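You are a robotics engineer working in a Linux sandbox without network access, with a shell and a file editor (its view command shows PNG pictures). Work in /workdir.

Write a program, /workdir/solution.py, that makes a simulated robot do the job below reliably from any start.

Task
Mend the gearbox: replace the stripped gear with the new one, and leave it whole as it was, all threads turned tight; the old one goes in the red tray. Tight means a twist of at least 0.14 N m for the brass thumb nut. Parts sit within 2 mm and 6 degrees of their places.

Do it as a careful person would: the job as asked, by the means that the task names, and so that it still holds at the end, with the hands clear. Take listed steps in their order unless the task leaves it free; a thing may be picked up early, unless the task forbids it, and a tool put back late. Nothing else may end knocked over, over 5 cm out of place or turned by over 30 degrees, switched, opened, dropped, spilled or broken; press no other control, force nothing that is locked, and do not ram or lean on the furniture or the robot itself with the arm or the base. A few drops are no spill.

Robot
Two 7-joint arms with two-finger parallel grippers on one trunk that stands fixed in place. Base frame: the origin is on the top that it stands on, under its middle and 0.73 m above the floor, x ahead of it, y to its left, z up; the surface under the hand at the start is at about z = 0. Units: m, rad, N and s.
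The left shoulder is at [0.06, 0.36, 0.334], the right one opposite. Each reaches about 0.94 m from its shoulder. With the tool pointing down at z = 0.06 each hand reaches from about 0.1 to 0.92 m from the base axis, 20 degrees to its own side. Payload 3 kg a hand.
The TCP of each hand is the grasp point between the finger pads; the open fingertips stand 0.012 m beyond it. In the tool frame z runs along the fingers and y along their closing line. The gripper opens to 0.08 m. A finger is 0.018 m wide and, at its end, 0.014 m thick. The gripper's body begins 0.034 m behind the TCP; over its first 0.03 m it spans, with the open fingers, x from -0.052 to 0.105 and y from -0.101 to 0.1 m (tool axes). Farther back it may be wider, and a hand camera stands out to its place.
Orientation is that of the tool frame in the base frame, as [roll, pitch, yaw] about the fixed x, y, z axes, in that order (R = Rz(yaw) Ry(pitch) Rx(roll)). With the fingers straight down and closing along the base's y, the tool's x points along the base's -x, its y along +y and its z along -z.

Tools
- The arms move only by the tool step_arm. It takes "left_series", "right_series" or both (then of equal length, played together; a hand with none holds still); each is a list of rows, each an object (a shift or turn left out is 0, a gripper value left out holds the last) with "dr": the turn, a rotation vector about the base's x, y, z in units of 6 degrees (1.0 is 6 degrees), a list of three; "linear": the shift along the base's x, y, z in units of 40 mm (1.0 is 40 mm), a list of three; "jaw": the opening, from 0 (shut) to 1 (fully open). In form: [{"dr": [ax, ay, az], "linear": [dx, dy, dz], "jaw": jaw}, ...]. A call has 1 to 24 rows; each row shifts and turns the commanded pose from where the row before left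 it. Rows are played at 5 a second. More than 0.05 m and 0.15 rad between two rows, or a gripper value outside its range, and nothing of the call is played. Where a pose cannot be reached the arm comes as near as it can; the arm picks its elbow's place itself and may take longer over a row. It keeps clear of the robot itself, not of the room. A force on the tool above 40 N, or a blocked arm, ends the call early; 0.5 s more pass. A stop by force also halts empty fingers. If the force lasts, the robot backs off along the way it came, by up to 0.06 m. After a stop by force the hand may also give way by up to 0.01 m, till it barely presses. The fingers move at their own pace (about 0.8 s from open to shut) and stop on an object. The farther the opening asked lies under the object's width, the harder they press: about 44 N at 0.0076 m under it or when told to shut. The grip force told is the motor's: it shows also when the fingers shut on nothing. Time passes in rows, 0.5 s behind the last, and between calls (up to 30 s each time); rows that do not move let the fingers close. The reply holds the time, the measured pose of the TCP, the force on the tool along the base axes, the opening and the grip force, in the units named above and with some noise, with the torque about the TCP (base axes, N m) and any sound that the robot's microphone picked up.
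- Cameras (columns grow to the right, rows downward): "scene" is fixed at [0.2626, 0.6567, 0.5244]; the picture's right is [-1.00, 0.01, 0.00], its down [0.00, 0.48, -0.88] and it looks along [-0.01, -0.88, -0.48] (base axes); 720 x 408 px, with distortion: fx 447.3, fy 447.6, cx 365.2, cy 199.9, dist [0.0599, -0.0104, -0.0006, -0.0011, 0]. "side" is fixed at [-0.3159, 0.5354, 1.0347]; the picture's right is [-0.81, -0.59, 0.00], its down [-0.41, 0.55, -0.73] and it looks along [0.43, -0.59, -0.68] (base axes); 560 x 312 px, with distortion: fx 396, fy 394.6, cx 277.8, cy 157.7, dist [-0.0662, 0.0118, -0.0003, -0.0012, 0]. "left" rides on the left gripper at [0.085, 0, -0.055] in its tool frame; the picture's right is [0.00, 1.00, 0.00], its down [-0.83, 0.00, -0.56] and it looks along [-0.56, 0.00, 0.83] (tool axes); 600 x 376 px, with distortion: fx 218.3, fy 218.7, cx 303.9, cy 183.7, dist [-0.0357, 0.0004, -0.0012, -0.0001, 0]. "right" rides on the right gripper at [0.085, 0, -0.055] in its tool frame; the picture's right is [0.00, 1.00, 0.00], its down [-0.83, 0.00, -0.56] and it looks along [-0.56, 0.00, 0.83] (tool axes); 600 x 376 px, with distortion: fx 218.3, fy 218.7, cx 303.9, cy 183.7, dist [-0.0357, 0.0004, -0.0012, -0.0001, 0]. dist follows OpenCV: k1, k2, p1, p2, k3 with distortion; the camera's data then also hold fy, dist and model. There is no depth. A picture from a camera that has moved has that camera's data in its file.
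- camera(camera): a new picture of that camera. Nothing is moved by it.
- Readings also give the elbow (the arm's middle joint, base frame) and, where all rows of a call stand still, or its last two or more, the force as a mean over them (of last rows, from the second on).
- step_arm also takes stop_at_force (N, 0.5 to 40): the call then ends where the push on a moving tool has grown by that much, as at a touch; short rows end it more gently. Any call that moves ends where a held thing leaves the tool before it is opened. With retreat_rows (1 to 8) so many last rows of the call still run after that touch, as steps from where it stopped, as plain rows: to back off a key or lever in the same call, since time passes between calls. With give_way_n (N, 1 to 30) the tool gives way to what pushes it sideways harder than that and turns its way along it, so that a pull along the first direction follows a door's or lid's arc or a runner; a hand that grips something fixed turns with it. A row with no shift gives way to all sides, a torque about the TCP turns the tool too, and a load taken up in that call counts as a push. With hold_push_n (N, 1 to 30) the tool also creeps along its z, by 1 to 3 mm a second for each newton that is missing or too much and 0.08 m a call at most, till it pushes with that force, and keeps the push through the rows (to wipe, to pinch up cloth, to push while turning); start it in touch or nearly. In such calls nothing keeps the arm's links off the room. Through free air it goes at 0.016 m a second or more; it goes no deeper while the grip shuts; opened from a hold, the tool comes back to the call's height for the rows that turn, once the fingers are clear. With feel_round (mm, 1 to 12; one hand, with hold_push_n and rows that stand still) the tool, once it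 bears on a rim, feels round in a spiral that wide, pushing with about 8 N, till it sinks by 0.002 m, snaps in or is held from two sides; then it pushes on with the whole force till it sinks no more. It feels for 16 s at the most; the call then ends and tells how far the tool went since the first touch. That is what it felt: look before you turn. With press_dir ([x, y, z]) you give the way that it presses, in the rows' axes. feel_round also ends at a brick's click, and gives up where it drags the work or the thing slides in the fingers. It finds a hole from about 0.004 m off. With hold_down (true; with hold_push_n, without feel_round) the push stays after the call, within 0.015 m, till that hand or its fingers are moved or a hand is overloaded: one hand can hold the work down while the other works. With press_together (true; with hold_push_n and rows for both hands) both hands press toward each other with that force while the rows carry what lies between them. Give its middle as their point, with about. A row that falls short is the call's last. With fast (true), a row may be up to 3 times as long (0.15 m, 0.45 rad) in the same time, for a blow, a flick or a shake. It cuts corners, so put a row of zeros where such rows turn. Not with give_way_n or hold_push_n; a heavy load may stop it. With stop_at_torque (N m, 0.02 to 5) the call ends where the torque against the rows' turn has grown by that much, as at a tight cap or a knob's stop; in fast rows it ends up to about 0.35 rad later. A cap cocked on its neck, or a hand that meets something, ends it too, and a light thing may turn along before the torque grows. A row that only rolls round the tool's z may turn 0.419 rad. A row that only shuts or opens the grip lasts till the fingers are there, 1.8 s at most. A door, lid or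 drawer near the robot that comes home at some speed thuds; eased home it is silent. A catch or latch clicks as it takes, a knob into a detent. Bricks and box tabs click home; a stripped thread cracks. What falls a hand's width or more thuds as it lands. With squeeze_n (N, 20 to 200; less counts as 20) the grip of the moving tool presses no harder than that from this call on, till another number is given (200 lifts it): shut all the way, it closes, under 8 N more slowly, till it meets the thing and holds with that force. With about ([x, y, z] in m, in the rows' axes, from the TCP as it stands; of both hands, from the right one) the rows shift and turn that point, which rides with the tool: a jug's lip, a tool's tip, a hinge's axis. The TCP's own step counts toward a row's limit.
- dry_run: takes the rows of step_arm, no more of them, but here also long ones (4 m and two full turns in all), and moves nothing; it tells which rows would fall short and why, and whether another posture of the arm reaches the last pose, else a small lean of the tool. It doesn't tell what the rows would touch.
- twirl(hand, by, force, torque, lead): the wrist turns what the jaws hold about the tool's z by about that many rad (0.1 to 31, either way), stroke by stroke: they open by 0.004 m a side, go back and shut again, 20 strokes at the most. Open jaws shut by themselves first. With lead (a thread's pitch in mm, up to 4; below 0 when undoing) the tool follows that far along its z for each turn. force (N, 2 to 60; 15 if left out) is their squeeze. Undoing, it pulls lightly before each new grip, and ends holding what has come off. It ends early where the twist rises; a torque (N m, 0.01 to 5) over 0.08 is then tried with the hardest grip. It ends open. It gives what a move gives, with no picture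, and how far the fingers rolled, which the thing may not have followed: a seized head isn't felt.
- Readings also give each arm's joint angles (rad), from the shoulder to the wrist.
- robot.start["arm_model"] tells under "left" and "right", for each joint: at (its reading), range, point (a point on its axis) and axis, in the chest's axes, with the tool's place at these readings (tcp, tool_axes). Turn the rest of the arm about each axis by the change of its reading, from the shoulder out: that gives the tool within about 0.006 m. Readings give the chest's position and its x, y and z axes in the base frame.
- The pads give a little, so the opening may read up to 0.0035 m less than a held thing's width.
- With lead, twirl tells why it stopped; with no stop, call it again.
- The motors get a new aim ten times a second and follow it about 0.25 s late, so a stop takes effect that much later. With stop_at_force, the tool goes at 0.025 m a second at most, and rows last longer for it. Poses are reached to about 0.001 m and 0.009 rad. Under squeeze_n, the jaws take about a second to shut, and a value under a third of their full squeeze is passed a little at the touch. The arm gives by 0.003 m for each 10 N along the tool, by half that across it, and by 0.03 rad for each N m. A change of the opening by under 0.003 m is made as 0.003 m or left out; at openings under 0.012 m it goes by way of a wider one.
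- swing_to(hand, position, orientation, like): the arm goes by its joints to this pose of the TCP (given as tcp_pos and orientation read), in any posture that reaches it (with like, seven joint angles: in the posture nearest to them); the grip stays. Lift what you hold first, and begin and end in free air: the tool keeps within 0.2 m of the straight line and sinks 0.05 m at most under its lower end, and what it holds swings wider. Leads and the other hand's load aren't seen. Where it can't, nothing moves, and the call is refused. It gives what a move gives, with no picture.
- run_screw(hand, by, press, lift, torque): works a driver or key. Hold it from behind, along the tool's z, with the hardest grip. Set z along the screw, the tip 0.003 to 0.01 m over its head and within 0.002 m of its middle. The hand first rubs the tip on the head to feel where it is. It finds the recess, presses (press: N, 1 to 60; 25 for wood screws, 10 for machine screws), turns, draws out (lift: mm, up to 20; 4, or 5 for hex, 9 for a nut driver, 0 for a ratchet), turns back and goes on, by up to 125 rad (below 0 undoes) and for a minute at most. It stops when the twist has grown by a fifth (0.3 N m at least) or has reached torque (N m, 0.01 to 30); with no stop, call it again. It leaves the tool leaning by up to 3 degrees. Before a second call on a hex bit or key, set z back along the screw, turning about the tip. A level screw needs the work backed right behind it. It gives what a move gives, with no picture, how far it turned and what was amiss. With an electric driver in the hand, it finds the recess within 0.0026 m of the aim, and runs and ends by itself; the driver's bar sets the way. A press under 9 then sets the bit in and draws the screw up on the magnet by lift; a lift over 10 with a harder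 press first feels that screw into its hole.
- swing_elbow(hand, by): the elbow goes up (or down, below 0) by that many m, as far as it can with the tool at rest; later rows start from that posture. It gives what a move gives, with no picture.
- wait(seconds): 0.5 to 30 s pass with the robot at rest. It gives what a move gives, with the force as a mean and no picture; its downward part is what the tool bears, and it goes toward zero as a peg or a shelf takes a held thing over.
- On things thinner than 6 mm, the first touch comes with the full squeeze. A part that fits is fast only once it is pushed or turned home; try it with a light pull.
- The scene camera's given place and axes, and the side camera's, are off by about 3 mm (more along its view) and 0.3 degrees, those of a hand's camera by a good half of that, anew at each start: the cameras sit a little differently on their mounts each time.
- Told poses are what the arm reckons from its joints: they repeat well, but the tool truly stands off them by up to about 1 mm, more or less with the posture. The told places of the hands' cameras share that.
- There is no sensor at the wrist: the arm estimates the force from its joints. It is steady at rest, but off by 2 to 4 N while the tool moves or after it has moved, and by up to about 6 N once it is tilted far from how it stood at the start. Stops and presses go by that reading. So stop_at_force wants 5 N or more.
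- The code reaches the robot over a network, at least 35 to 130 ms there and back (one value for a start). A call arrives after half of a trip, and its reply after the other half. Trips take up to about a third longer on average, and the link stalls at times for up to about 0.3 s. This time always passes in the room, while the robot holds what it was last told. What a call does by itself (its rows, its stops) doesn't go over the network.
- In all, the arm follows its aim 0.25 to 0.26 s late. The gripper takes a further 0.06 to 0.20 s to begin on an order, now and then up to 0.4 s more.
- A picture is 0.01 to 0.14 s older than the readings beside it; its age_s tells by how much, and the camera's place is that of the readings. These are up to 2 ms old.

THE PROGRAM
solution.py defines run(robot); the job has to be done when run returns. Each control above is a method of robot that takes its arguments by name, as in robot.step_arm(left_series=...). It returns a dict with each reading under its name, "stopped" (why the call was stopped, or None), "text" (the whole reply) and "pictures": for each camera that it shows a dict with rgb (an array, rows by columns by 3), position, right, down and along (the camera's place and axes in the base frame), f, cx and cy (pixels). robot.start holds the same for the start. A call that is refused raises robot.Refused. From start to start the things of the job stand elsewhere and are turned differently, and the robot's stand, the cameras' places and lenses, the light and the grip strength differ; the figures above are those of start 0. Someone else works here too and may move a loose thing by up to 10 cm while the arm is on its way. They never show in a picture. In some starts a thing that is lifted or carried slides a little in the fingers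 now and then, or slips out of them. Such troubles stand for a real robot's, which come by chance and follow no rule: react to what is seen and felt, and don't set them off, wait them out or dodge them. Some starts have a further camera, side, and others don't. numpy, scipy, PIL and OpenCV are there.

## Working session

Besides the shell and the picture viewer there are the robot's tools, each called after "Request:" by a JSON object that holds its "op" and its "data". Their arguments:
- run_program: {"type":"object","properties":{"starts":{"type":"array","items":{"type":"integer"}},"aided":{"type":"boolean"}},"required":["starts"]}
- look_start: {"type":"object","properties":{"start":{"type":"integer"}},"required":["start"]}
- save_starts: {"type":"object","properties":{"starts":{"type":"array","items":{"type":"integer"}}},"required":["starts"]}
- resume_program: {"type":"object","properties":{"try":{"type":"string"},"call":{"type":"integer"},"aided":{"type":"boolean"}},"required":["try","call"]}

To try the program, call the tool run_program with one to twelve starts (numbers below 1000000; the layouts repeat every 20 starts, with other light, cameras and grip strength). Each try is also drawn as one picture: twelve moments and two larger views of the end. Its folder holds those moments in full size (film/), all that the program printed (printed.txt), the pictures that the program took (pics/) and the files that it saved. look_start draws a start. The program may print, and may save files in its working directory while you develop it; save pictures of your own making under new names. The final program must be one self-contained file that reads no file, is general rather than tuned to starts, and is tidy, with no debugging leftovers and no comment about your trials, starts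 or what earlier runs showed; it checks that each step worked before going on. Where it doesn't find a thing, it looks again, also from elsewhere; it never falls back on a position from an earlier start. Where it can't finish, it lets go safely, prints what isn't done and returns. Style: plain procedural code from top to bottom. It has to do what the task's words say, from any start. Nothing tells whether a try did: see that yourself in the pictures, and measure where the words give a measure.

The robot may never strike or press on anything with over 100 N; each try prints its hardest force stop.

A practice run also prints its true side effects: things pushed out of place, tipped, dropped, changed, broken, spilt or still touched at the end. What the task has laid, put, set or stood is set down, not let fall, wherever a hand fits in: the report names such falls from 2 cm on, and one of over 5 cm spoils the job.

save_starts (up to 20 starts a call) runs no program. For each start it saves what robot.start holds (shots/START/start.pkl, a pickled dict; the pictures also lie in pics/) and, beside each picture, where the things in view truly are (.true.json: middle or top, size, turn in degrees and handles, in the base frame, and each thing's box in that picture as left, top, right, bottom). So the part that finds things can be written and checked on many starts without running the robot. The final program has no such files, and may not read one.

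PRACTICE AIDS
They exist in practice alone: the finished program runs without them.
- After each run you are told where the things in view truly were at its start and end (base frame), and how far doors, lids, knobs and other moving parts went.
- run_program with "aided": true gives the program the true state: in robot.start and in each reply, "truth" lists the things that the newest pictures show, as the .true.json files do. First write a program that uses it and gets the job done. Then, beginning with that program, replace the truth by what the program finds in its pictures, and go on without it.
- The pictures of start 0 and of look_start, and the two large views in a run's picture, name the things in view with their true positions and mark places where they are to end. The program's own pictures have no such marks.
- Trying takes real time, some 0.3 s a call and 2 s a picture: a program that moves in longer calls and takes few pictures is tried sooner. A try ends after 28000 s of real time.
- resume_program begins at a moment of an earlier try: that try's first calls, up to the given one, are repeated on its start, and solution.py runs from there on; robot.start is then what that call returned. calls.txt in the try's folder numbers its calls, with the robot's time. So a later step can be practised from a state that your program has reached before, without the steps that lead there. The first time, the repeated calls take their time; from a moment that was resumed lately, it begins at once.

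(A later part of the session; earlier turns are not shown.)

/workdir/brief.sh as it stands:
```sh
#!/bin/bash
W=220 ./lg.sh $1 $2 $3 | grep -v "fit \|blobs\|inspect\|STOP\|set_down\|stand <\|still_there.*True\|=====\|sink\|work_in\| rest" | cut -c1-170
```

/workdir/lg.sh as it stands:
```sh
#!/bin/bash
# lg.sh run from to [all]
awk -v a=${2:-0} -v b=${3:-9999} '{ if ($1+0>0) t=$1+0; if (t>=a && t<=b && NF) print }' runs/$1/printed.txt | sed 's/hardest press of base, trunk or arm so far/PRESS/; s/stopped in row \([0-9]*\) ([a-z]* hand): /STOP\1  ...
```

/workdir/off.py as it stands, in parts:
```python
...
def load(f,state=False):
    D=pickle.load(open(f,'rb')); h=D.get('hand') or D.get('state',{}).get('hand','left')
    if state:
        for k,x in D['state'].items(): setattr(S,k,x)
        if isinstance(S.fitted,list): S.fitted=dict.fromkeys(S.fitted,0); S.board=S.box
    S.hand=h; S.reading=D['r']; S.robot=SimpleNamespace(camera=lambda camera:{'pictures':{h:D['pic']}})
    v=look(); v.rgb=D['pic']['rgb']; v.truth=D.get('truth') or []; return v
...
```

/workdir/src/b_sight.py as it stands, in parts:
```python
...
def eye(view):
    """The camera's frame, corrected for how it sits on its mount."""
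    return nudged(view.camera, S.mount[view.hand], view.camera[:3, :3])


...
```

```bash
cd /workdir && ./brief.sh 031_start1 860 900; echo; ./brief.sh 031_start2 860 895; echo;  ./brief.sh 031_start2 1232 1262
```

```text
 862.9 .. look 106 <217.6 -310.9 61.2 y2.513 t0.297v> w 38.1 knob[221, -313, 18] y-108.0 t82
 862.9 pick knob left
 866.4 .. swing False [0.6, 0.864, 0.962, 1.581, -0.766, 1.112, -2.018] -> [0.6, 0.864, 0.962, 1.581, -0.766, 1.112, -2.018]
 872.6 .. swing True [-0.089, -0.188, 1.056, 2.564, 0.271, 0.681, -0.979] -> [0.984, -0.094, -0.038, 2.566, -0.003, 0.667, -0.784]
 872.6 .. in_reach <216.2 -309.6 26.0 y2.502 t0.300v> -> False 
 872.6 .. in_reach <217.3 -310.4 24.5 y2.502 t0.000v> -> False 
 872.6 .. in_reach <217.3 -310.4 24.5 y-0.639 t0.000v> -> False 
 872.6 .. in_reach <215.2 -308.9 27.0 y2.502 t0.550v> -> False 
 872.6 . choose_grasp knob -> <218.5 -311.3 26.0 y2.502 t0.300v> 
 880.6 . look 107 <217.6 -311.2 87.0 y2.504 t0.302v> w 38.1 knob[221, -313, 18] y-108.0 t82
Setback: the hand did not get where it was sent.
 883.5 pick knob left
 885.4 .. swing False [0.932, 0.986, 0.515, 1.325, -0.271, 1.169, -2.368] -> [0.932, 0.986, 0.515, 1.325, -0.271, 1.169, -2.368]
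 891.0 .. swing True [0.346, 0.241, 0.637, 2.649, 0.707, 0.093, -1.463] -> [0.932, -0.094, 0.012, 2.564, 0.002, 0.674, -0.785]
 891.0 .. in_reach <215.7 -308.6 26.1 y2.484 t0.300v> -> False 
 891.0 .. in_reach <216.9 -309.5 24.5 y2.484 t0.000v> -> False 
 891.0 .. in_reach <216.9 -309.5 24.5 y-0.657 t0.000v> -> False 
 891.0 .. in_reach <214.8 -307.9 27.0 y2.484 t0.550v> -> False 
 891.0 .. in_reach <218.0 -310.4 26.1 y2.484 t0.300v> -> False 
 891.0 .. in_reach <218.0 -310.4 26.1 y-0.657 t0.300v> -> False 
 891.0 . choose_grasp knob -> <218.9 -311.1 27.0 y-0.657 t0.550v> 
 897.6 . look 108 <219.7 -310.6 86.9 y-0.654 t0.551v> w 38.1 knob[221, -313, 18] y-108.0 t82

 862.0 .. look 96 <291.5 -372.1 73.1 y2.289 t0.304v> w 38.0 gear[294, -373, 25] y5.0 t0
 862.0 pick new gear left
 867.8 .. swing True [0.654, 1.33, 1.332, 1.051, -1.241, 1.489, -2.332] -> [1.033, 0.916, 0.375, 1.114, -0.321, 1.166, -2.597]
 867.8 . choose_grasp new gear -> <293.9 -373.7 40.2 y-2.048 t0.000v> 
 873.7 . look 97 <293.8 -373.3 99.5 y-2.048 t0.000v> w 38.0 gear[294, -373, 25] y5.0 t0
 877.5 . look 98 <294.0 -373.4 40.7 y-2.048 t0.002v> w 38.0 gear[294, -373, 25] y5.0 t0
 880.2 look 99 <293.7 -373.3 60.5 y-2.048 t0.002v> w 13.0 held new gear <293.5 -373.8 29.4 y-2.710 t0.000> gear[294, -373, 45] y5.0 t0
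 880.2 held_squarely #99 -> True 
Setback: the hand did not get where it was sent.
 894.4 look 100 <285.4 -366.7 110.8 y-1.527 t0.208v> w 13.0 held new gear <285.1 -360.8 80.2 y-2.190 t0.208> gear[286, -364, 96] y34.0 t12
 894.4 held_squarely #100 -> True 
 894.4 RECOVERED new gear
 894.4 . choose_spot -> <292.7 -373.0 40.4 y-2.049 t0.000v> cpu 1.2

1232.0 .. swing True [-0.379, 0.86, 1.546, 2.262, -0.991, 1.525, 0.016] -> [0.878, -0.093, 0.066, 2.562, 0.014, 0.672, -0.796]
1232.0 .. in_reach <241.0 -494.6 18.1 y3.018 t0.750v> -> False 
1232.0 .. in_reach <242.2 -494.7 20.8 y-0.124 t0.450v> -> False 
1232.0 .. in_reach <243.2 -493.8 17.0 y-0.320 t0.300v> -> False 
1232.0 .. in_reach <243.0 -495.9 17.0 y0.073 t0.300v> -> False 
1232.0 .. in_reach <244.4 -495.0 16.2 y3.018 t0.000v> -> False 
1232.0 .. in_reach <242.9 -494.8 17.0 y3.018 t0.300v> -> False 
1232.0 .. in_reach <244.4 -495.0 16.2 y-0.124 t0.000v> -> False 
1232.0 .. in_reach <245.9 -495.2 17.0 y3.018 t0.300v> -> False 
1232.0 .. in_reach <245.9 -495.2 17.0 y-0.124 t0.300v> -> False 
1232.0 .. in_reach <250.3 -495.7 16.2 y-1.694 t0.000v> -> False 
1232.0 .. in_reach <249.6 -496.7 16.2 y-1.891 t0.000v> -> False 
1232.0 .. in_reach <247.0 -495.3 18.0 y-0.124 t0.550v> -> False 
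1232.0 .. in_reach <249.9 -494.6 16.2 y-1.498 t0.000v> -> False 
1232.0 .. in_reach <248.7 -492.3 17.0 y-1.302 t0.300v> -> False 
1232.0 .. in_reach <244.4 -495.8 16.2 y-3.069 t0.000v> -> False 
1232.0 .. in_reach <244.6 -494.2 16.2 y2.822 t0.000v> -> False 
1232.0 .. in_reach <249.8 -493.1 17.0 y1.643 t0.300v> -> False 
1232.0 .. in_reach <243.2 -493.8 17.0 y2.822 t0.300v> -> False 
1232.0 .. in_reach <243.0 -495.9 17.0 y-3.069 t0.300v> -> False 
1232.0 .. in_reach <247.4 -497.6 16.2 y-2.284 t0.000v> -> False 
1232.0 .. in_reach <249.1 -493.7 16.2 y-1.302 t0.000v> -> False 
1232.0 .. in_reach <244.6 -494.2 16.2 y-0.320 t0.000v> -> False 
1232.0 .. in_reach <244.8 -496.5 16.2 y-2.873 t0.000v> -> False 
1232.0 .. in_reach <244.4 -495.8 16.2 y0.073 t0.000v> -> False 
1232.0 .. in_reach <248.7 -492.3 17.0 y1.840 t0.300v> -> False 
1232.0 .. in_reach <249.9 -494.6 16.2 y1.643 t0.000v> -> False 
1232.0 .. in_reach <247.4 -496.4 17.0 y-2.480 t0.300v> -> False 
1232.0 .. in_reach <246.2 -496.1 17.0 y-2.873 t0.300v> -> False 
1232.0 .. in_reach <243.4 -496.9 17.0 y-2.873 t0.300v> -> False 
1232.0 .. in_reach <246.7 -493.2 16.2 y-0.909 t0.000v> -> False 
1232.0 .. in_reach <250.1 -497.2 17.0 y-1.694 t0.300v> -> False 
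1232.0 .. in_reach <249.1 -493.7 16.2 y1.840 t0.000v> -> False 
1232.0 .. in_reach <245.8 -493.3 16.2 y2.429 t0.000v> -> False 
1232.0 .. in_reach <249.8 -493.1 17.0 y-1.498 t0.300v> -> False 
1232.0 .. in_reach <244.8 -496.5 16.2 y0.269 t0.000v> -> False 
1232.0 .. in_reach <249.2 -498.1 17.0 y-1.891 t0.300v> -> False 
1232.0 .. in_reach <246.0 -494.7 17.0 y2.822 t0.300v> -> False 
1232.0 .. in_reach <245.8 -492.0 17.0 y-0.909 t0.300v> -> False 
1232.0 .. in_reach <246.2 -496.1 17.0 y0.269 t0.300v> -> False 
1232.0 .. in_reach <245.9 -495.7 17.0 y-3.069 t0.300v> -> False 
Setback: the hand cannot get at the first nut.
GAVE UP ('first nut#1',)
1232.0 pick knob left
1232.0 . choose_grasp knob -> <337.7 -209.2 27.2 y0.061 t0.000v> 
1242.3 . look 127 <338.0 -209.3 86.8 y0.065 t0.002v> w 38.2 knob[339, -209, 22] y167.0 t0
1246.3 . look 128 <338.6 -209.0 26.4 y0.065 t0.002v> w 38.2 knob[339, -209, 22] y167.0 t0
1248.8 look 129 <338.7 -209.1 47.1 y0.065 t0.002v> w 20.0 held knob <338.4 -209.1 29.6 y0.882 t0.000> knob[339, -209, 42] y167.0 t1
1248.8 held_squarely #129 -> True 
Setback: the hand did not get where it was sent.
1261.3 look 130 <306.7 -322.8 112.3 y-0.236 t0.625v> w 19.8 held knob <296.5 -320.3 98.3 y0.582 t0.625> knob[304, -322, 108] y147.0 t36
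1261.3 held_squarely #130 -> True 
1261.3 RECOVERED knob
1261.3 . choose_spot -> <338.1 -208.7 26.8 y-0.235 t0.000v> cpu 1.1
```

```bash
cd /workdir && python3 - <<'E'
import pickle,glob,numpy as np
for f in sorted(glob.glob('runs/031_start1/**/v*.pkl',recursive=True)):
    d=pickle.load(open(f,'rb')); r=d['r']
    if 400<r['time_s']<900:
        h=d['state']['hand']
        print(f[-8:-4],r['time_s'],h[0],np.round(r[h+'_tcp_pos'],3),np.round(r[h+'_orientation'],2),'elb',np.round(r[h+'_elbow'],2),r[h+'_joint angles'][:6], [t['name'].split()[0][:4] for t in d['truth']][:0])
E
ls runs/031_start1 | head -20; head -5 runs/031_start1/calls.txt
```

```text
v041 404.8 l [ 0.292 -0.322  0.059] [3.14 0.   2.51] elb [0.12 0.07 0.47] [1.429, 0.906, -0.237, 1.436, 0.248, 0.831] []
v042 410.4 l [ 0.339 -0.173  0.087] [-3.14 -0.    3.04] elb [0.12 0.13 0.56] [1.443, 0.56, -0.354, 2.012, 0.326, 0.623] []
v043 414.2 l [ 0.338 -0.172  0.027] [-3.14 -0.    3.04] elb [0.13 0.1  0.53] [1.412, 0.693, -0.309, 1.977, 0.398, 0.529] []
v044 416.7 l [ 0.338 -0.172  0.047] [-3.14 -0.    3.04] elb [0.12 0.11 0.54] [1.426, 0.646, -0.326, 1.993, 0.375, 0.559] []
v045 433.0 l [ 0.317 -0.333  0.085] [-3.14 -0.01  1.94] elb [0.14 0.07 0.46] [1.337, 0.913, -0.168, 1.328, 0.175, 0.922] []
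v046 438.2 l [ 0.317 -0.333  0.085] [-3.14 -0.   -2.74] elb [0.11 0.06 0.45] [1.524, 0.955, -0.428, 1.33, 0.433, 0.944] []
v047 451.3 l [ 0.317 -0.303  0.085] [-3.14 -0.3   0.63] elb [0.16 0.08 0.47] [1.182, 0.874, 0.108, 1.379, -0.435, 1.037] []
v048 455.3 l [ 0.317 -0.304  0.025] [-3.14 -0.3   0.62] elb [0.17 0.07 0.44] [1.187, 0.991, 0.099, 1.332, -0.457, 0.969] []
v049 457.8 l [ 0.317 -0.304  0.046] [-3.14 -0.3   0.62] elb [0.17 0.08 0.45] [1.182, 0.949, 0.105, 1.353, -0.454, 0.99] []
v050 466.9 l [ 0.321 -0.168  0.097] [-3.14 -0.3   2.94] elb [0.17 0.15 0.56] [1.101, 0.555, -0.045, 1.897, 0.323, 0.915] []
v051 475.0 l [ 0.32  -0.168  0.06 ] [-3.14 -0.3   2.94] elb [0.18 0.14 0.54] [1.087, 0.627, -0.024, 1.887, 0.326, 0.853] []
v052 480.5 l [ 0.318 -0.171  0.084] [-3.14  0.    2.99] elb [0.15 0.15 0.57] [1.215, 0.51, -0.094, 2.063, 0.08, 0.571] []
v053 485.1 l [ 0.318 -0.171  0.024] [3.14 0.   2.99] elb [0.16 0.12 0.54] [1.222, 0.649, -0.096, 2.03, 0.12, 0.468] []
v054 487.4 l [ 0.318 -0.17   0.044] [3.14 0.   2.99] elb [0.15 0.13 0.55] [1.227, 0.599, -0.103, 2.046, 0.113, 0.501] []
v055 496.6 l [ 0.235 -0.357  0.095] [3.14 0.   2.43] elb [0.28 0.12 0.36] [0.602, 1.401, 1.286, 1.276, -1.323, 1.353] []
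v056 504.7 l [ 0.235 -0.356  0.058] [3.14 0.   2.43] elb [0.27 0.11 0.36] [0.634, 1.398, 1.187, 1.262, -1.279, 1.267] []
v057 522.2 l [ 0.235 -0.356  0.086] [-3.14  0.3  -0.76] elb [0.17 0.06 0.39] [1.138, 1.157, 0.311, 0.869, -0.131, 1.4] []
v058 525.9 l [ 0.237 -0.358  0.026] [-3.14  0.3  -0.76] elb [0.17 0.05 0.34] [1.161, 1.304, 0.302, 0.747, -0.145, 1.372] []
v059 528.2 l [ 0.237 -0.358  0.046] [-3.14  0.3  -0.76] elb [0.17 0.05 0.36] [1.152, 1.257, 0.309, 0.787, -0.143, 1.381] []
v060 534.8 l [ 0.218 -0.312  0.097] [ 3.14  0.3  -0.64] elb [0.21 0.1  0.46] [0.901, 0.955, 0.559, 1.335, -0.279, 1.197] []
v061 542.9 l [ 0.218 -0.312  0.061] [ 3.14  0.3  -0.64] elb [0.21 0.09 0.44] [0.909, 1.018, 0.546, 1.321, -0.302, 1.154] []
v062 560.6 l [ 0.218 -0.313  0.087] [ 3.14  0.3  -0.63] elb [0.21 0.1  0.46] [0.92, 0.967, 0.532, 1.328, -0.264, 1.183] []
v063 564.3 l [ 0.219 -0.312  0.026] [ 3.14  0.3  -0.64] elb [0.21 0.08 0.42] [0.941, 1.077, 0.506, 1.286, -0.297, 1.117] []
v064 566.7 l [ 0.219 -0.312  0.046] [ 3.14  0.3  -0.64] elb [0.21 0.09 0.43] [0.93, 1.04, 0.517, 1.304, -0.29, 1.138] []
v065 585.5 l [ 0.236 -0.353  0.096] [-3.14  0.25 -0.91] elb [0.19 0.07 0.4 ] [1.019, 1.133, 0.538, 0.969, -0.391, 1.368] []
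v066 593.7 l [ 0.237 -0.353  0.062] [-3.14  0.25 -0.91] elb [0.19 0.06 0.38] [1.03, 1.19, 0.525, 0.948, -0.403, 1.328] []
v067 613.0 l [ 0.237 -0.355  0.087] [ 3.14  0.3  -0.92] elb [0.16 0.05 0.38] [1.166, 1.183, 0.291, 0.806, -0.157, 1.454] []
v068 616.8 l [ 0.237 -0.355  0.026] [-3.14  0.3  -0.91] elb [0.16 0.05 0.34] [1.18, 1.311, 0.284, 0.724, -0.166, 1.403] []
v069 619.2 l [ 0.236 -0.355  0.047] [-3.14  0.3  -0.91] elb [0.17 0.05 0.36] [1.171, 1.258, 0.291, 0.773, -0.164, 1.41] []
v070 625.8 l [ 0.218 -0.312  0.097] [ 3.14  0.3  -0.64] elb [0.21 0.1  0.46] [0.902, 0.956, 0.559, 1.33, -0.281, 1.201] []
v071 634.1 l [ 0.218 -0.312  0.062] [ 3.14  0.3  -0.63] elb [0.21 0.09 0.44] [0.909, 1.018, 0.546, 1.319, -0.304, 1.154] []
v072 651.6 l [ 0.22  -0.311  0.087] [-3.14  0.3  -0.64] elb [0.2  0.1  0.46] [0.942, 0.951, 0.494, 1.333, -0.236, 1.18] []
v073 655.3 l [ 0.218 -0.312  0.026] [-3.14  0.3  -0.64] elb [0.21 0.08 0.42] [0.963, 1.063, 0.471, 1.295, -0.265, 1.107] []
v074 657.6 l [ 0.219 -0.311  0.046] [-3.14  0.3  -0.64] elb [0.21 0.09 0.44] [0.953, 1.025, 0.482, 1.314, -0.258, 1.127] []
v075 664.1 l [ 0.237 -0.352  0.097] [-3.14  0.25 -0.91] elb [0.19 0.07 0.41] [1.035, 1.122, 0.503, 0.97, -0.356, 1.368] []
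v076 672.1 l [ 0.236 -0.352  0.061] [-3.14  0.25 -0.91] elb [0.19 0.06 0.39] [1.045, 1.183, 0.492, 0.949, -0.37, 1.328] []
v077 673.6 l [ 0.238 -0.353  0.086] [ 3.14  0.3  -0.94] elb [0.18 0.06 0.38] [1.066, 1.206, 0.501, 0.833, -0.354, 1.457] []
v078 677.5 l [ 0.236 -0.352  0.026] [ 3.14  0.3  -0.94] elb [0.18 0.05 0.34] [1.094, 1.325, 0.482, 0.757, -0.37, 1.408] []
v079 679.7 l [ 0.237 -0.352  0.046] [ 3.14  0.3  -0.94] elb [0.18 0.06 0.36] [1.08, 1.274, 0.489, 0.803, -0.367, 1.417] []
v080 686.3 l [ 0.217 -0.311  0.096] [ 3.14  0.3  -0.63] elb [0.21 0.1  0.46] [0.915, 0.942, 0.534, 1.346, -0.262, 1.182] []
v081 694.4 l [ 0.217 -0.311  0.06 ] [ 3.14  0.3  -0.63] elb [0.21 0.09 0.44] [0.923, 1.005, 0.525, 1.333, -0.286, 1.136] []
v082 711.6 l [ 0.22  -0.311  0.086] [ 3.14  0.3  -0.63] elb [0.2  0.09 0.46] [0.958, 0.944, 0.466, 1.337, -0.204, 1.171] []
v083 717.0 l [ 0.218 -0.31   0.026] [ 3.14  0.3  -0.63] elb [0.2  0.08 0.43] [0.976, 1.051, 0.447, 1.307, -0.232, 1.096] []
v084 719.5 l [ 0.219 -0.31   0.046] [ 3.14  0.3  -0.63] elb [0.2  0.09 0.44] [0.967, 1.014, 0.457, 1.321, -0.227, 1.121] []
v085 722.0 l [ 0.218 -0.311  0.097] [ 3.14  0.3  -0.63] elb [0.2  0.1  0.47] [0.948, 0.929, 0.485, 1.342, -0.211, 1.185] []
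v086 730.1 l [ 0.218 -0.312  0.061] [ 3.14  0.3  -0.63] elb [0.2  0.09 0.44] [0.953, 0.993, 0.48, 1.326, -0.237, 1.141] []
v087 731.6 l [ 0.219 -0.312  0.086] [-3.14  0.3  -0.64] elb [0.2  0.09 0.46] [0.948, 0.953, 0.49, 1.33, -0.237, 1.182] []
v088 735.4 l [ 0.219 -0.312  0.026] [-3.14  0.3  -0.65] elb [0.21 0.08 0.42] [0.969, 1.066, 0.468, 1.286, -0.269, 1.115] []
v089 737.7 l [ 0.22  -0.312  0.047] [-3.14  0.3  -0.65] elb [0.21 0.09 0.44] [0.96, 1.028, 0.478, 1.302, -0.264, 1.138] []
v090 740.1 l [ 0.218 -0.311  0.096] [-3.14  0.3  -0.64] elb [0.2  0.1  0.46] [0.935, 0.937, 0.506, 1.339, -0.243, 1.19] []
v091 748.1 l [ 0.218 -0.311  0.06 ] [ 3.14  0.3  -0.64] elb [0.21 0.09 0.44] [0.937, 1.002, 0.503, 1.325, -0.262, 1.145] []
v092 764.6 l [ 0.219 -0.312  0.087] [ 3.14 -0.55  2.48] elb [0.17 0.06 0.4 ] [1.204, 1.11, 0.091, 0.929, 0.215, 1.574] []
v093 768.4 l [ 0.218 -0.311  0.027] [ 3.14 -0.55  2.48] elb [0.17 0.05 0.36] [1.208, 1.225, 0.094, 0.871, 0.208, 1.515] []
v094 770.9 l [ 0.217 -0.311  0.047] [ 3.14 -0.55  2.48] elb [0.17 0.05 0.38] [1.206, 1.178, 0.096, 0.906, 0.208, 1.527] []
v095 778.3 l [ 0.183 -0.156  0.097] [-3.14 -0.55  1.85] elb [0.23 0.15 0.52] [0.675, 0.763, 0.744, 1.798, -0.429, 1.358] []
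v096 786.3 l [ 0.184 -0.156  0.061] [-3.14 -0.55  1.85] elb [0.23 0.14 0.5 ] [0.71, 0.82, 0.696, 1.787, -0.456, 1.306] []
v097 800.8 l [ 0.183 -0.157  0.088] [-3.14  0.3  -1.26] elb [0.15 0.16 0.57] [1.025, 0.501, 0.314, 2.044, -0.164, 0.927] []
v098 804.7 l [ 0.184 -0.158  0.027] [-3.14  0.3  -1.27] elb [0.16 0.13 0.54] [1.061, 0.635, 0.271, 2.012, -0.204, 0.826] []
v099 807.0 l [ 0.183 -0.158  0.048] [-3.14  0.3  -1.27] elb [0.16 0.14 0.55] [1.047, 0.59, 0.286, 2.025, -0.194, 0.86] []
v100 814.9 l [ 0.236 -0.353  0.098] [ 3.14  0.25 -0.91] elb [0.21 0.07 0.39] [0.913, 1.208, 0.778, 0.958, -0.616, 1.421] []
v101 822.9 l [ 0.237 -0.353  0.062] [ 3.14  0.25 -0.91] elb [0.21 0.07 0.37] [0.932, 1.264, 0.747, 0.934, -0.62, 1.379] []
v102 841.9 l [ 0.239 -0.353  0.087] [-3.14  0.3  -0.93] elb [0.17 0.06 0.38] [1.152, 1.175, 0.312, 0.826, -0.178, 1.447] []
v103 845.9 l [ 0.237 -0.353  0.027] [-3.14  0.3  -0.93] elb [0.16 0.05 0.34] [1.169, 1.306, 0.304, 0.74, -0.192, 1.403] []
v104 847.9 l [ 0.238 -0.354  0.046] [-3.14  0.3  -0.93] elb [0.17 0.05 0.36] [1.161, 1.26, 0.311, 0.775, -0.19, 1.414] []
v105 854.8 l [ 0.218 -0.311  0.097] [-3.14  0.3  -0.63] elb [0.21 0.1  0.46] [0.906, 0.948, 0.55, 1.344, -0.276, 1.192] []
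v106 862.9 l [ 0.218 -0.311  0.061] [-3.14  0.3  -0.63] elb [0.21 0.09 0.44] [0.915, 1.011, 0.538, 1.328, -0.298, 1.148] []
v107 880.6 l [ 0.218 -0.311  0.087] [-3.14  0.3  -0.64] elb [0.21 0.1  0.46] [0.929, 0.96, 0.518, 1.33, -0.257, 1.185] []
v108 897.6 l [ 0.22  -0.311  0.087] [-3.14 -0.55  2.49] elb [0.17 0.06 0.4 ] [1.182, 1.098, 0.126, 0.953, 0.195, 1.553] []
calls.txt
film
film.png
pics
printed.txt
solution.py
v001.pkl
v002.pkl
v003.pkl
v004.pkl
v005.pkl
v006.pkl
v007.pkl
v008.pkl
v009.pkl
v010.pkl
v011.pkl
v012.pkl
v013.pkl
v014.pkl
1 0.8 s step_arm
2 1.6 s swing_to
3 3.1 s swing_to
4 5.8 s step_arm
5 5.9 s camera
```

```bash
cd /workdir && cat off.py; ./lg.sh 031_start1 770 812 all | cut -c1-220
```

```text
"""offline helpers: exec the clean sources, load saved views"""
import pickle,glob,sys,time
exec(''.join(open(f'/workdir/src/{f}.py').read() for f in ('a_shapes','b_sight','c_motion','d_job')))
np.set_printoptions(suppress=True,precision=2,linewidth=160)
S.mount={'left':np.zeros(6),'right':np.zeros(6)}; S.box=S.tray=S.held=S.grip=None; S.loose={}; S.fitted=dict.fromkeys(["old gear","lid","first nut","second nut","knob"],0); S.whites={'left':[],'right':[]}; S.last={}; S.hand='left'; S.back=0.371; S.calibrated=set()
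def load(f,state=False):
    D=pickle.load(open(f,'rb')); h=D.get('hand') or D.get('state',{}).get('hand','left')
    if state:
        for k,x in D['state'].items(): setattr(S,k,x)
        if isinstance(S.fitted,list): S.fitted=dict.fromkeys(S.fitted,0); S.board=S.box
    S.hand=h; S.reading=D['r']; S.robot=SimpleNamespace(camera=lambda camera:{'pictures':{h:D['pic']}})
    v=look(); v.rgb=D['pic']['rgb']; v.truth=D.get('truth') or []; return v
def F(x):
    return '<%.1f %.1f %.1f y%.3f t%.3f>' % (*(x[:3,3]*1e3),heading(x[:3,:3]),tilt_of(x))
def draw(v,pieces,at=None,half=55,sc=5,blockers=()):
    im=cv2.resize((255*(v.rgb[...,::-1]/255.)**0.7).astype(np.uint8),None,fx=sc,fy=sc,interpolation=cv2.INTER_CUBIC)
    if pieces:
        for q in project(v,outline(v,pieces,blockers)[0]): cv2.circle(im,tuple(np.round((q+0.5)*sc-0.5).astype(int)),1,(0,0,255),-1)
    if at is not None:
        c=np.clip(project(v,np.array(at)),half,np.array([600,376])-half); a=((c-half)*sc).astype(int); im=im[a[1]:a[1]+2*half*sc,a[0]:a[0]+2*half*sc]
    return im[::-1,::-1].copy()
def sheet(ims,cols,f='/tmp/a.png'):
    ims=list(ims)+[0*ims[0]]*(-len(ims)%cols); cv2.imwrite(f,np.vstack([np.hstack(ims[i:i+cols]) for i in range(0,len(ims),cols)]))
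TN={'lid':'gearbox lid','knob':'swing knob','new gear':'gear','old gear':'stripped gear','first nut':'brass thumb nut','second nut':'brass thumb nut'}
def true_poses(v,name):
    out=[]
    for t in v.truth:
        if t['name']==TN[name] and 'centre' in t:
            c=np.array(t['centre']); R=turn(np.radians((t.get('yaw') or 0)+90)*UP)
            off={'lid':[0.010,-0.011,0.0105],'knob':[0,0,0.0128],'new gear':[0,0,0.016],'old gear':[0,0,0.016]}.get(name,[0,0,0.007])
            out.append((frame(c-R@off,R),t.get('tilt') or 0))
    return out
def sil(v,name,T):
    mask=np.zeros(v.tint.shape[:2],np.uint8)
    for body in PARTS[name].shape: cv2.fillConvexPoly(mask, cv2.convexHull(np.clip(project(v, apply(T, body.corners)),-1000,2000).astype(np.int32)), 1)
    return mask
 770.9 look 94 <217.3 -310.8 47.2 y-0.666 t0.551v> w 19.2 held knob <230.2 -320.9 38.3 y2.305 t1.480> knob[221, -314, 39] y-110.0 t82
 770.9 . fit <230.2 -320.9 38.3 y2.305 t1.480> -> (<230.6 -321.4 38.0 y2.305 t1.484> 0.6966) 
 770.9 . fit <228.6 -319.6 34.9 y2.305 t1.480> -> (<228.7 -319.6 35.1 y2.305 t1.471> 0.3888) 
 770.9 . fit <227.3 -318.6 32.4 y2.305 t1.480> -> (<227.7 -318.8 32.9 y2.305 t1.485> 0.2785) 
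 770.9 . fit <229.2 -322.1 38.2 y2.071 t1.474> -> (<230.3 -322.4 37.6 y2.072 t1.465> 0.5762) 
 770.9 . fit <231.1 -319.7 38.2 y2.539 t1.474> -> (<231.3 -320.6 37.8 y2.540 t1.485> 0.4528) 
 770.9 held_squarely #94 -> False 
 770.9 set_down
 770.9 .. in_reach <183.5 -156.4 27.1 y-1.287 t0.550v> -> True 
 770.9 . choose_spot -> <183.5 -156.4 27.1 y-1.287 t0.550v> cpu 1.1
 778.3 . look 95 <183.2 -156.2 97.0 y-1.288 t0.548v> w 19.2 held knob <187.8 -172.6 87.8 y1.692 t1.487> nut[217, -93, 76] y-90.0 t0 knob[184, -160, 89] y-146.0 t82
 778.3 .. fit <187.8 -172.6 87.8 y1.692 t1.487> -> (<187.8 -172.1 88.2 y1.692 t1.460> 0.7719) 
 778.3 .. fit <187.2 -170.6 84.4 y1.692 t1.487> -> (<187.3 -170.9 84.9 y1.692 t1.465> 0.2481) 
 778.3 .. fit <186.8 -169.1 81.9 y1.692 t1.487> -> (<186.5 -169.8 82.6 y1.692 t1.445> 0.3145) 
 778.3 .. fit <186.4 -173.0 87.7 y1.457 t1.481> -> (<187.0 -172.4 87.9 y1.459 t1.453> 0.4909) 
 778.3 .. fit <189.3 -172.1 87.7 y1.926 t1.480> -> (<188.6 -172.0 87.9 y1.925 t1.462> 0.5907) 
 778.3 . held_squarely #95 -> False 
 778.3 . stand <183.5 -156.4 27.1 y-1.287 t0.550v>
 781.1 .. play 3 <183.6 -156.6 46.8 y-1.288 t0.548v> lag -0.3 F [-1.3, 0.1, -1.2] M 0.15 w 19.2 37.7
 783.6 .. play 12 <183.6 -156.7 26.4 y-1.288 t0.546v> lag 0.0 F [-2.1, 0.0, -1.0] M 0.17 w 19.2 37.9 STOP10 force
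 784.3 .. play 1 <183.7 -156.6 26.4 y-1.288 t0.548v> lag 0.0 F [-2.0, 0.1, -1.1] M 0.17 w 19.2 38.0
 785.3 .. play 1 <183.7 -156.6 26.3 y-1.288 t0.548v> lag -0.1 F [-1.8, 0.3, -1.3] M 0.17 w 38.1 0.0
 786.3 .. play 2 <183.5 -156.3 61.4 y-1.288 t0.546v> lag 0.0 F [-2.0, -0.4, -2.5] M -0.02 w 38.1 0.0
 786.3 .. look 96 <183.5 -156.3 61.4 y-1.288 t0.546v> w 38.1 nut[217, -93, 76] y-90.0 t0 knob[185, -161, 18] y-145.0 t82
 786.3 ... fit <188.2 -172.6 18.3 y1.687 t1.458> -> (<188.1 -172.5 18.3 y1.709 t1.458> 0.7119) 
 786.3 .. still_there knob #96 -> True 
 786.3 pick knob left
 791.5 .. swing True [0.421, 0.286, 0.918, 2.265, -0.351, 0.735, 0.295] -> [1.321, 0.171, 0.014, 2.279, 0.0, 0.689, 0.044]
 791.5 .. in_reach <182.9 -155.9 27.0 y1.879 t0.300v> -> True 
 791.5 . choose_grasp knob -> <182.9 -155.9 27.0 y1.879 t0.300v> 
 800.8 . look 97 <183.3 -156.7 88.0 y1.881 t0.300v> w 38.1 nut[217, -93, 76] y-90.0 t0 knob[185, -161, 18] y-145.0 t82
 800.8 .. fit <188.1 -172.5 18.3 y1.709 t1.458> -> (<189.0 -174.1 18.2 y1.700 t1.458> 0.7375) 
 800.8 . still_there knob #97 -> True 
 804.7 . look 98 <183.6 -158.0 27.4 y1.872 t0.300v> w 38.1 gear[152, -224, 16] y31.0 t0 knob[185, -161, 18] y-145.0 t82
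 804.7 .. fit <189.0 -174.1 18.2 y1.700 t1.458> -> (<189.8 -176.0 18.2 y1.699 t1.458> 0.5926) 
 804.7 . still_there knob #98 -> True 
 807.0 look 99 <183.3 -158.1 47.6 y1.872 t0.300v> w 18.9 held knob <188.3 -174.3 38.3 y1.700 t1.458> knob[184, -161, 38] y-145.0 t82
 807.0 . fit <188.3 -174.3 38.3 y1.700 t1.458> -> (<188.7 -175.6 37.9 y1.700 t1.475> 0.7903) 
 807.0 . fit <188.0 -173.1 34.5 y1.700 t1.458> -> (<187.9 -173.5 36.2 y1.701 t1.414> 0.5411) 
 807.0 . fit <187.7 -172.3 31.6 y1.700 t1.458> -> (<188.3 -172.1 31.5 y1.700 t1.477> 0.2966) 
 807.0 . fit <188.9 -174.1 38.3 y1.907 t1.456> -> (<188.8 -175.4 37.8 y1.908 t1.475> 0.6875) 
 807.0 . fit <187.7 -174.4 38.2 y1.494 t1.455> -> (<188.5 -175.6 37.8 y1.493 t1.478> 0.8065) 
 807.0 held_squarely #99 -> False 
 807.0 set_down
 807.0 .. in_reach <221.8 -307.9 27.5 y2.231 t0.250v> -> False 
 807.0 .. in_reach <226.4 -320.3 27.5 y1.948 t0.250v> -> False 
 807.0 .. in_reach <196.8 -275.1 27.5 y1.921 t0.250v> -> False 
 807.0 .. in_reach <231.3 -304.1 27.5 y1.675 t0.250v> -> False 
 807.0 .. in_reach <218.1 -311.6 27.5 y2.509 t0.250v> -> False 
 807.0 .. in_reach <188.4 -266.2 27.5 y2.481 t0.250v> -> False 
 807.0 .. in_reach <236.7 -352.9 27.5 y2.236 t0.250v> -> True 
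 807.0 . choose_spot -> <236.7 -352.9 27.5 y2.236 t0.250v> cpu 1.1
```

```bash
cd /workdir && ./lg.sh 031_start1 845 898 all | grep -v 'fit \|in_reach' | cut -c1-240; awk '$2>=860 && $2<=899' runs/031_start1/calls.txt | tr '\n' ';'; ls runs/031_start1/film
```

```text
 845.9 . look 103 <237.0 -353.4 26.8 y2.208 t0.300v> w 37.8 nut[293, -322, 16] y93.0 t0 knob[239, -357, 18] y-124.0 t81
 845.9 . still_there knob #103 -> True 
 847.9 look 104 <237.9 -353.5 46.1 y2.208 t0.300v> w 19.2 held knob <248.6 -368.0 38.2 y2.039 t1.517> nut[293, -322, 16] y93.0 t0 knob[240, -357, 38] y-126.0 t81
 847.9 held_squarely #104 -> False 
 847.9 set_down
 847.9 . choose_spot -> <217.2 -311.0 26.4 y2.509 t0.300v> cpu 1.1
 854.8 . look 105 <217.5 -310.9 96.7 y2.513 t0.297v> w 19.2 held knob <233.7 -322.6 88.2 y2.343 t1.488> knob[221, -313, 88] y-109.0 t82
 854.8 . held_squarely #105 -> False 
 854.8 . still_there new gear #105 -> True 
 854.8 . stand <217.2 -311.0 26.4 y2.509 t0.300v>
 857.6 .. play 3 <217.4 -310.9 46.3 y2.513 t0.298v> lag -0.1 F [-0.5, -0.2, -0.4] M 0.23 w 19.2 37.6
 860.1 .. play 12 <217.3 -310.8 26.5 y2.513 t0.298v> lag 0.0 F [0.2, -0.5, 0.0] M 0.15 w 19.2 37.8 STOP10 force
 860.9 .. play 1 <217.3 -310.8 26.5 y2.513 t0.298v> lag 0.0 F [0.4, -0.7, -0.4] M 0.15 w 19.2 38.2
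 861.9 .. play 1 <217.3 -310.7 26.4 y2.513 t0.298v> lag -0.1 F [0.0, -0.8, -0.7] M 0.15 w 38.1 0.0
 862.9 .. play 2 <217.6 -310.9 61.2 y2.513 t0.297v> lag -0.3 F [-0.2, -0.5, -2.2] M 0.08 w 38.1 0.1
 862.9 .. look 106 <217.6 -310.9 61.2 y2.513 t0.297v> w 38.1 knob[221, -313, 18] y-108.0 t82
 862.9 .. still_there knob #106 -> True 
 862.9 pick knob left
 866.4 .. swing False [0.6, 0.864, 0.962, 1.581, -0.766, 1.112, -2.018] -> [0.6, 0.864, 0.962, 1.581, -0.766, 1.112, -2.018]
 872.6 .. swing True [-0.089, -0.188, 1.056, 2.564, 0.271, 0.681, -0.979] -> [0.984, -0.094, -0.038, 2.566, -0.003, 0.667, -0.784]
 872.6 . choose_grasp knob -> <218.5 -311.3 26.0 y2.502 t0.300v> 
 880.6 . look 107 <217.6 -311.2 87.0 y2.504 t0.302v> w 38.1 knob[221, -313, 18] y-108.0 t82
 880.6 . still_there knob #107 -> True 
Setback: the hand did not get where it was sent.
 883.5 pick knob left
 885.4 .. swing False [0.932, 0.986, 0.515, 1.325, -0.271, 1.169, -2.368] -> [0.932, 0.986, 0.515, 1.325, -0.271, 1.169, -2.368]
 891.0 .. swing True [0.346, 0.241, 0.637, 2.649, 0.707, 0.093, -1.463] -> [0.932, -0.094, 0.012, 2.564, 0.002, 0.674, -0.785]
 891.0 . choose_grasp knob -> <218.9 -311.1 27.0 y-0.657 t0.550v> 
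 897.6 . look 108 <219.7 -310.6 86.9 y-0.654 t0.551v> w 38.1 knob[221, -313, 18] y-108.0 t82
 897.6 . still_there knob #108 -> True 
677 860.1 s step_arm;678 860.9 s step_arm;679 861.9 s step_arm;680 862.9 s step_arm;681 863.0 s camera;682 864.6 s step_arm;683 866.4 s step_arm;684 870.0 s step_arm;685 872.6 s swing_to;686 872.7 s dry_run;687 872.8 s dry_run;688 872.8 s dry_run;689 872.9 s dry_run;690 873.0 s dry_run;691 877.4 s step_arm;692 880.6 s step_arm;693 880.6 s camera;694 882.0 s step_arm;695 882.8 s step_arm;696 883.5 s step_arm;697 884.6 s step_arm;698 885.4 s step_arm;699 889.2 s step_arm;700 891.0 s swing_to;701 891.0 s dry_run;702 891.1 s dry_run;703 891.2 s dry_run;704 891.3 s dry_run;705 891.4 s dry_run;706 891.4 s dry_run;707 891.5 s dry_run;708 894.5 s step_arm;709 897.6 s step_arm;710 897.7 s camera;00_0s.png
01_66s.png
02_115s.png
03_188s.png
04_293s.png
05_453s.png
06_621s.png
07_807s.png
08_994s.png
09_1230s.png
10_1520s.png
11_1820s.png
```

```bash
cd /workdir && cat > fk.py <<'E'
import pickle,glob,numpy as np
from scipy.spatial.transform import Rotation as Rot
np.set_printoptions(suppress=True,precision=3,linewidth=160)
st=pickle.load(open(sorted(glob.glob('/workdir/shots/*/start.pkl'))[0],'rb'))
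AM=st['arm_model']
def fk(q,hand='left'):
    m=AM[hand]; J=m['joints'] if 'joints' in m else m
    R=np.eye(3); t=np.zeros(3); pts=[]
    for j,a in zip(J,q):
        p=np.array(j['point']); ax=np.array(j['axis']); pts.append(R@p+t+[0,0,0.334])
        r=Rot.from_rotvec(ax*(a-j['at'])).as_matrix()
        t=R@(p-r@p)+t; R=R@r
    return R@np.array(m['tcp'])+t+[0,0,0.334], R@np.array(m['tool_axes']).T, np.array(pts)
if __name__=='__main__':
    print(AM['left'])
    for q in ([0.346, 0.241, 0.637, 2.649, 0.707, 0.093, -1.463],[0.932, -0.094, 0.012, 2.564, 0.002, 0.674, -0.785],[-0.089, -0.188, 1.056, 2.564, 0.271, 0.681, -0.979],[0.932, 0.986, 0.515, 1.325, -0.271, 1.169, -2.368]):
        p,R,pts=fk(q); print(p,R[:,2],pts[3],pts[5])
E
python3 fk.py
```

```text
{'at': [0.56165, -0.03124, 0.12479, 1.93679, 0.00419, 1.23674, 0.68539], 'range': [[-2.86234, 2.86234], [-1.72788, 1.72788], [-2.86234, 2.86234], [0.10472, 3.03687], [-2.86234, 2.86234], [-0.57596, 3.12414], [-3.64774, 2.07694]], 'point': [[0.06, 0.36, 0.0], [0.06, 0.36, 0.0], [0.0516, 0.3653, 0.3159], [0.1154, 0.313, 0.3184], [0.417, 0.0661, 0.2701], [0.417, 0.0661, 0.2701], [0.4851, 0.0105, 0.163]], 'axis': [[0.0, 0.0, -1.0], [0.5326, 0.8464, 0.0], [0.0265, -0.0167, -0.9995], [0.6338, 0.7735, 0.0039], [-0.7313, 0.5976, 0.3288], [0.6328, 0.7744, -0.0001], [0.0008, -0.0006, 1.0]], 'slides': [False, False, False, False, False, False, False], 'tcp': [0.485, 0.0105, 0.063], 'tool_axes': [[-1.0, -0.0002, 0.0008], [-0.0002, 1.0, 0.0006], [-0.0008, 0.0006, -1.0]]}Traceback (most recent call last):
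  File "/workdir/fk.py", line 17, in <module>
    p,R,pts=fk(q); print(p,R[:,2],pts[3],pts[5])
            ~~^^^
  File "/workdir/fk.py", line 10, in fk
    p=np.array(j['point']); ax=np.array(j['axis']); pts.append(R@p+t+[0,0,0.334])
               ~^^^^^^^^^
TypeError: string indices must be integers, not 'str'
```

```bash
cd /workdir && python3 - <<'E'
s=open('fk.py').read()
s=s.replace("J=m['joints'] if 'joints' in m else m","J=[dict(point=p,axis=a,at=t) for p,a,t in zip(m['point'],m['axis'],m['at'])]").replace("    print(AM['left'])\n","")
open('fk.py','w').write(s)
E
python3 fk.py
```

```text
[ 0.321 -0.002  0.092] [-0.036 -0.297 -0.954] [0.175 0.266 0.625] [0.243 0.081 0.286]
[0.32  0.001 0.2  ] [-0.002  0.002 -1.   ] [0.09  0.317 0.656] [0.269 0.072 0.407]
[ 0.319 -0.     0.199] [-0.   -0.01 -1.  ] [0.047 0.287 0.652] [0.255 0.062 0.406]
[ 0.218 -0.311  0.072] [-0.233  0.182 -0.955] [0.208 0.092 0.449] [ 0.256 -0.263  0.289]
```

```bash
cd /workdir && python3 - <<'E'
import pickle,glob,re,collections
c=collections.Counter(); ex={}
for f in sorted(glob.glob('runs/0[23]*/v*.pkl')):
    try: d=pickle.load(open(f,'rb'))
    except Exception: continue
    r=d['r']
    for l in r['text'].split('\n'):
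        k=re.sub(r'-?\d+(\.\d+)?','#',l)[:70]
        c[k]+=1; ex.setdefault(k,(f,l[:400],r.get('stopped')))
for k,n in c.most_common(): 
    if n<3000: print(n,ex[k])
print(r.keys())
E
```

```text
2543 ('runs/022_start1/v001.pkl', 'time_s: 5.2', None)
2543 ('runs/022_start1/v001.pkl', 'left_tcp_pos: [0.3601, -0.0407, 0.3003]', None)
2543 ('runs/022_start1/v001.pkl', 'left_orientation: [3.14, -0.445, -3.139]', None)
2543 ('runs/022_start1/v001.pkl', 'left_contact_force: [0.4, -0.2, -1.9]', None)
2543 ('runs/022_start1/v001.pkl', 'left_moment: [-0.14, 0.13, 0.09]', None)
2543 ('runs/022_start1/v001.pkl', 'left_gripper_width: 0.0801', None)
2543 ('runs/022_start1/v001.pkl', 'left_finger_force: 0.1', None)
2543 ('runs/022_start1/v001.pkl', 'left_joint angles: [0.487, 0.073, 0.332, 2.044, 0.304, 1.354, 0.707]', None)
2543 ('runs/022_start1/v001.pkl', 'left_elbow: [0.137, 0.2891, 0.6429]', None)
2543 ('runs/022_start1/v001.pkl', 'right_tcp_pos: [0.5002, -0.36, 0.5595]', None)
2543 ('runs/022_start1/v001.pkl', 'right_orientation: [3.141, 0.002, -3.14]', None)
2543 ('runs/022_start1/v001.pkl', 'right_contact_force: [0.5, -0.2, -1.0]', None)
2543 ('runs/022_start1/v001.pkl', 'right_moment: [0.12, 0.21, -0.02]', None)
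2543 ('runs/022_start1/v001.pkl', 'right_gripper_width: 0.0801', None)
2543 ('runs/022_start1/v001.pkl', 'right_finger_force: 0.2', None)
2543 ('runs/022_start1/v001.pkl', 'right_joint angles: [-0.019, -0.335, 0.016, 1.841, 0.005, 1.634, -0.007]', None)
2543 ('runs/022_start1/v001.pkl', 'right_elbow: [0.0339, -0.3579, 0.66]', None)
2543 ('runs/022_start1/v001.pkl', 'chest position: [0.0, -0.0, 0.334]', None)
2543 ('runs/022_start1/v001.pkl', 'chest axes: [[1.0, -0.0001, 0.0], [0.0001, 1.0, 0.0], [0.0, 0.0, 1.0]]', None)
2376 ('runs/022_start1/v001.pkl', "left joints allow a turn about the tool's z of: [4.363, -1.222]", None)
608 ('runs/025_start11/v001.pkl', 'head pan, tilt: [-0.045, 1.15]', None)
160 ('runs/022_start1/v021.pkl', "right joints allow a turn about the tool's z of: [5.236, -0.698]", None)
52 ('runs/022_start6/v011.pkl', 'stops so far: 1, the hardest at 40 N', None)
1 ('runs/025_start5/v059.pkl', 'heard: pop', None)
1 ('runs/030_start6/v049.pkl', 'left hand out of reach, approached as far as the arm can: row 3 (row 3: the arm would meet the other arm; short by 0.003 m and 0.0 rad)', None)
dict_keys(['stopped', 'text', 'time_s', 'left_tcp_pos', 'left_orientation', 'left_contact_force', 'left_moment', 'left_gripper_width', 'left_finger_force', 'left_joint angles', 'left_elbow', 'right_tcp_pos', 'right_orientation', 'right_contact_force', 'right_moment', 'right_gripper_width', 'right_finger_force', 'right_joint angles', 'right_elbow', "left joints allow a turn about the tool's z of", 'chest position', 'chest axes'])
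```

```bash
cd /workdir && cp solution.py bak/solution_032.py && cat > solution.py <<'E'
import numpy as np
def row(s=(0,0,0),r=(0,0,0)): return {"linear":[v/0.04 for v in s],"dr":[v/np.radians(6) for v in r]}
def show(tag,r):
    x=[l for l in r['text'].split('\n') if not l.startswith(('left_','right_','chest','time_s','head','left joints','right joints'))]
    print(tag,r['time_s'],r['left_tcp_pos'],r['left_orientation'],r['left_joint angles'],r['stopped'],x, [k for k in r if k.startswith('left ')])
def run(robot):
    def go(tag,rows,**k):
        print('  dry:',robot.dry_run(left_series=rows)['text'][:300].replace('\n',' | '))
        show(tag,robot.step_arm(left_series=rows,**k))
    go('down',[row((0,0,-0.0125))]*2,stop_at_force=15)
    go('zero',[row()])
    go('down',[row((0,0,-0.01))],stop_at_force=15)
    go('down',[row((0,0,-0.01))],stop_at_force=15)
    go('up',[row((0,0,0.036))]*3)
    go('zero',[row()])
    go('up small',[row((0,0,0.01))]*3)
    go('up out',[row((0.01,0.005,0.03))]*3)
    go('zero',[row()])
    go('far',[row((0.03,-0.03,0.02))]*12)
    go('zero',[row()])
    go('back',[row((-0.02,0.03,0))]*2)
    go('mixed',[row((0.03,-0.03,0))]*5+[row((-0.02,0.04,0))]*5)
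    go('zero',[row()])
E
```

```text
(no output)
```

Request:
{"op": "resume_program", "data": {"try": "031_start1", "call": 693, "aided": true}}

```text
start 1: the program ran to its end; ended at 897 s after 28 calls; force stops 0; side effects: none; picture: runs/033_start1/film.png
truly, at the start (base frame, m): gear middle [0.152, -0.224, 0.016], turned 31.0 degrees; gearbox lid middle [0.263, -0.064, 0.076], turned -90.0 degrees; brass thumb nut middle [0.309, -0.041, 0.076], turned -90.0 degrees; brass thumb nut middle [0.217, -0.093, 0.076], turned -90.0 degrees; swing knob middle [0.253, -0.053, 0.104], turned -90.0 degrees; scrap top [0.263, 0.202, 0.013], turned -90.0 degrees; yellow t-shirt middle [0.479, -0.453, 0.035], its own corners (two of the hem, then the upper outer ends) [[0.56, -0.457, 0.002], [0.484, -0.476, 0.001], [0.463, -0.355, 0.001], [0.54, -0.526, 0.003]], the middle of its top edge [0.388, -0.4, 0.002], 17% lying open; blue shorts middle [0.502, 0.333, 0.033], its own corners (two of the hem, then the upper outer ends) [[0.554, 0.324, 0.001], [0.549, 0.441, 0.001], [0.441, 0.456, 0.003], [0.414, 0.306, 0.003]], the middle of its top edge [0.485, 0.411, 0.001], 18% lying open; gearbox leaflet middle [0.501, -0.069, 0.133], turned -97.0 degrees
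truly, at the end (base frame, m): gear middle [0.152, -0.224, 0.016], turned 31.0 degrees; gearbox lid middle [0.263, -0.064, 0.077], turned -90.0 degrees; brass thumb nut middle [0.294, -0.322, 0.016], turned 93.0 degrees; brass thumb nut middle [0.217, -0.093, 0.076], turned -90.0 degrees; swing knob middle [0.222, -0.313, 0.018], turned 46.0 degrees; scrap top [0.263, 0.202, 0.013], turned -90.0 degrees; yellow t-shirt middle [0.479, -0.453, 0.035], its own corners (two of the hem, then the upper outer ends) [[0.56, -0.457, 0.002], [0.484, -0.476, 0.001], [0.463, -0.355, 0.001], [0.54, -0.526, 0.003]], the middle of its top edge [0.388, -0.4, 0.002], 17% lying open; gearbox leaflet middle [0.501, -0.069, 0.133], turned -97.0 degrees; repair board middle [0.263, -0.058, 0.005], turned -90.0 degrees; motor on its stand middle [0.261, 0.001, 0.061], turned -90.0 degrees
 None [] ["left joints allow a turn about the tool's z of"]
  dry: every row is in reach
zero 887.1 [0.218, -0.3109, 0.1499] [-3.14, 0.3, -0.639] [0.883, 0.878, 0.586, 1.332, -0.262, 1.279, -2.334] None [] ["left joints allow a turn about the tool's z of"]
  dry: every row is in reach
up small 888.4 [0.2181, -0.3106, 0.18] [-3.14, 0.298, -0.639] [0.876, 0.84, 0.602, 1.319, -0.25, 1.328, -2.332] None [] ["left joints allow a turn about the tool's z of"]
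  dry: every row is in reach
up out 889.6 [0.2478, -0.2961, 0.2704] [-3.14, 0.298, -0.639] [0.822, 0.738, 0.634, 1.25, -0.215, 1.497, -2.372] None [] ["left joints allow a turn about the tool's z of"]
  dry: every row is in reach
zero 890.5 [0.2478, -0.2963, 0.27] [-3.14, 0.3, -0.639] [0.824, 0.742, 0.632, 1.246, -0.215, 1.499, -2.372] None [] ["left joints allow a turn about the tool's z of"]
  dry: left hand would fall short: row 2, 3, 4, 5, 6, 7, 8, 9, 10, 11, 12 (row 2: the arm is stretched; short by 0.034 m and 0.0 rad; no clear posture reaches the last pose from here)
far 892.0 [0.2867, -0.3345, 0.2959] [3.138, 0.3, -0.639] [1.091, 1.131, 0.499, 0.384, -0.26, 1.904, -2.468] None ['left hand out of reach, approached as far as the arm can: row 2 (row 2: the arm is stretched; short by 0.034 m and 0.0 rad)'] ['left hand out of reach, approached as far as the arm can', "left joints allow a turn about the tool's z of"]
  dry: every row is in reach
zero 892.8 [0.2867, -0.3344, 0.2958] [3.138, 0.298, -0.639] [1.096, 1.141, 0.497, 0.363, -0.264, 1.913, -2.47] None [] ["left joints allow a turn about the tool's z of"]
  dry: every row is in reach
back 894.4 [0.2468, -0.2739, 0.2958] [3.138, 0.297, -0.639] [0.709, 0.665, 0.742, 1.351, -0.229, 1.499, -2.354] None [] ["left joints allow a turn about the tool's z of"]
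  dry: left hand would fall short: row 2, 3, 4, 5 (row 2: the arm is stretched; short by 0.007 m and 0.0 rad; another posture of the arm reaches the last pose)
mixed 895.9 [0.3013, -0.3293, 0.2958] [3.136, 0.3, -0.639] [1.038, 1.114, 0.572, 0.438, -0.321, 1.887, -2.471] None ['left hand out of reach, approached as far as the arm can: row 2 (row 2: the arm is stretched; short by 0.007 m and 0.0 rad)'] ['left hand out of reach, approached as far as the arm can', "left joints allow a turn about the tool's z of"]
  dry: every row is in reach
zero 896.7 [0.3014, -0.329, 0.2957] [3.138, 0.3, -0.639] [1.04, 1.115, 0.572, 0.435, -0.323, 1.888, -2.471] None [] ["left joints allow a turn about the tool's z of"]
```

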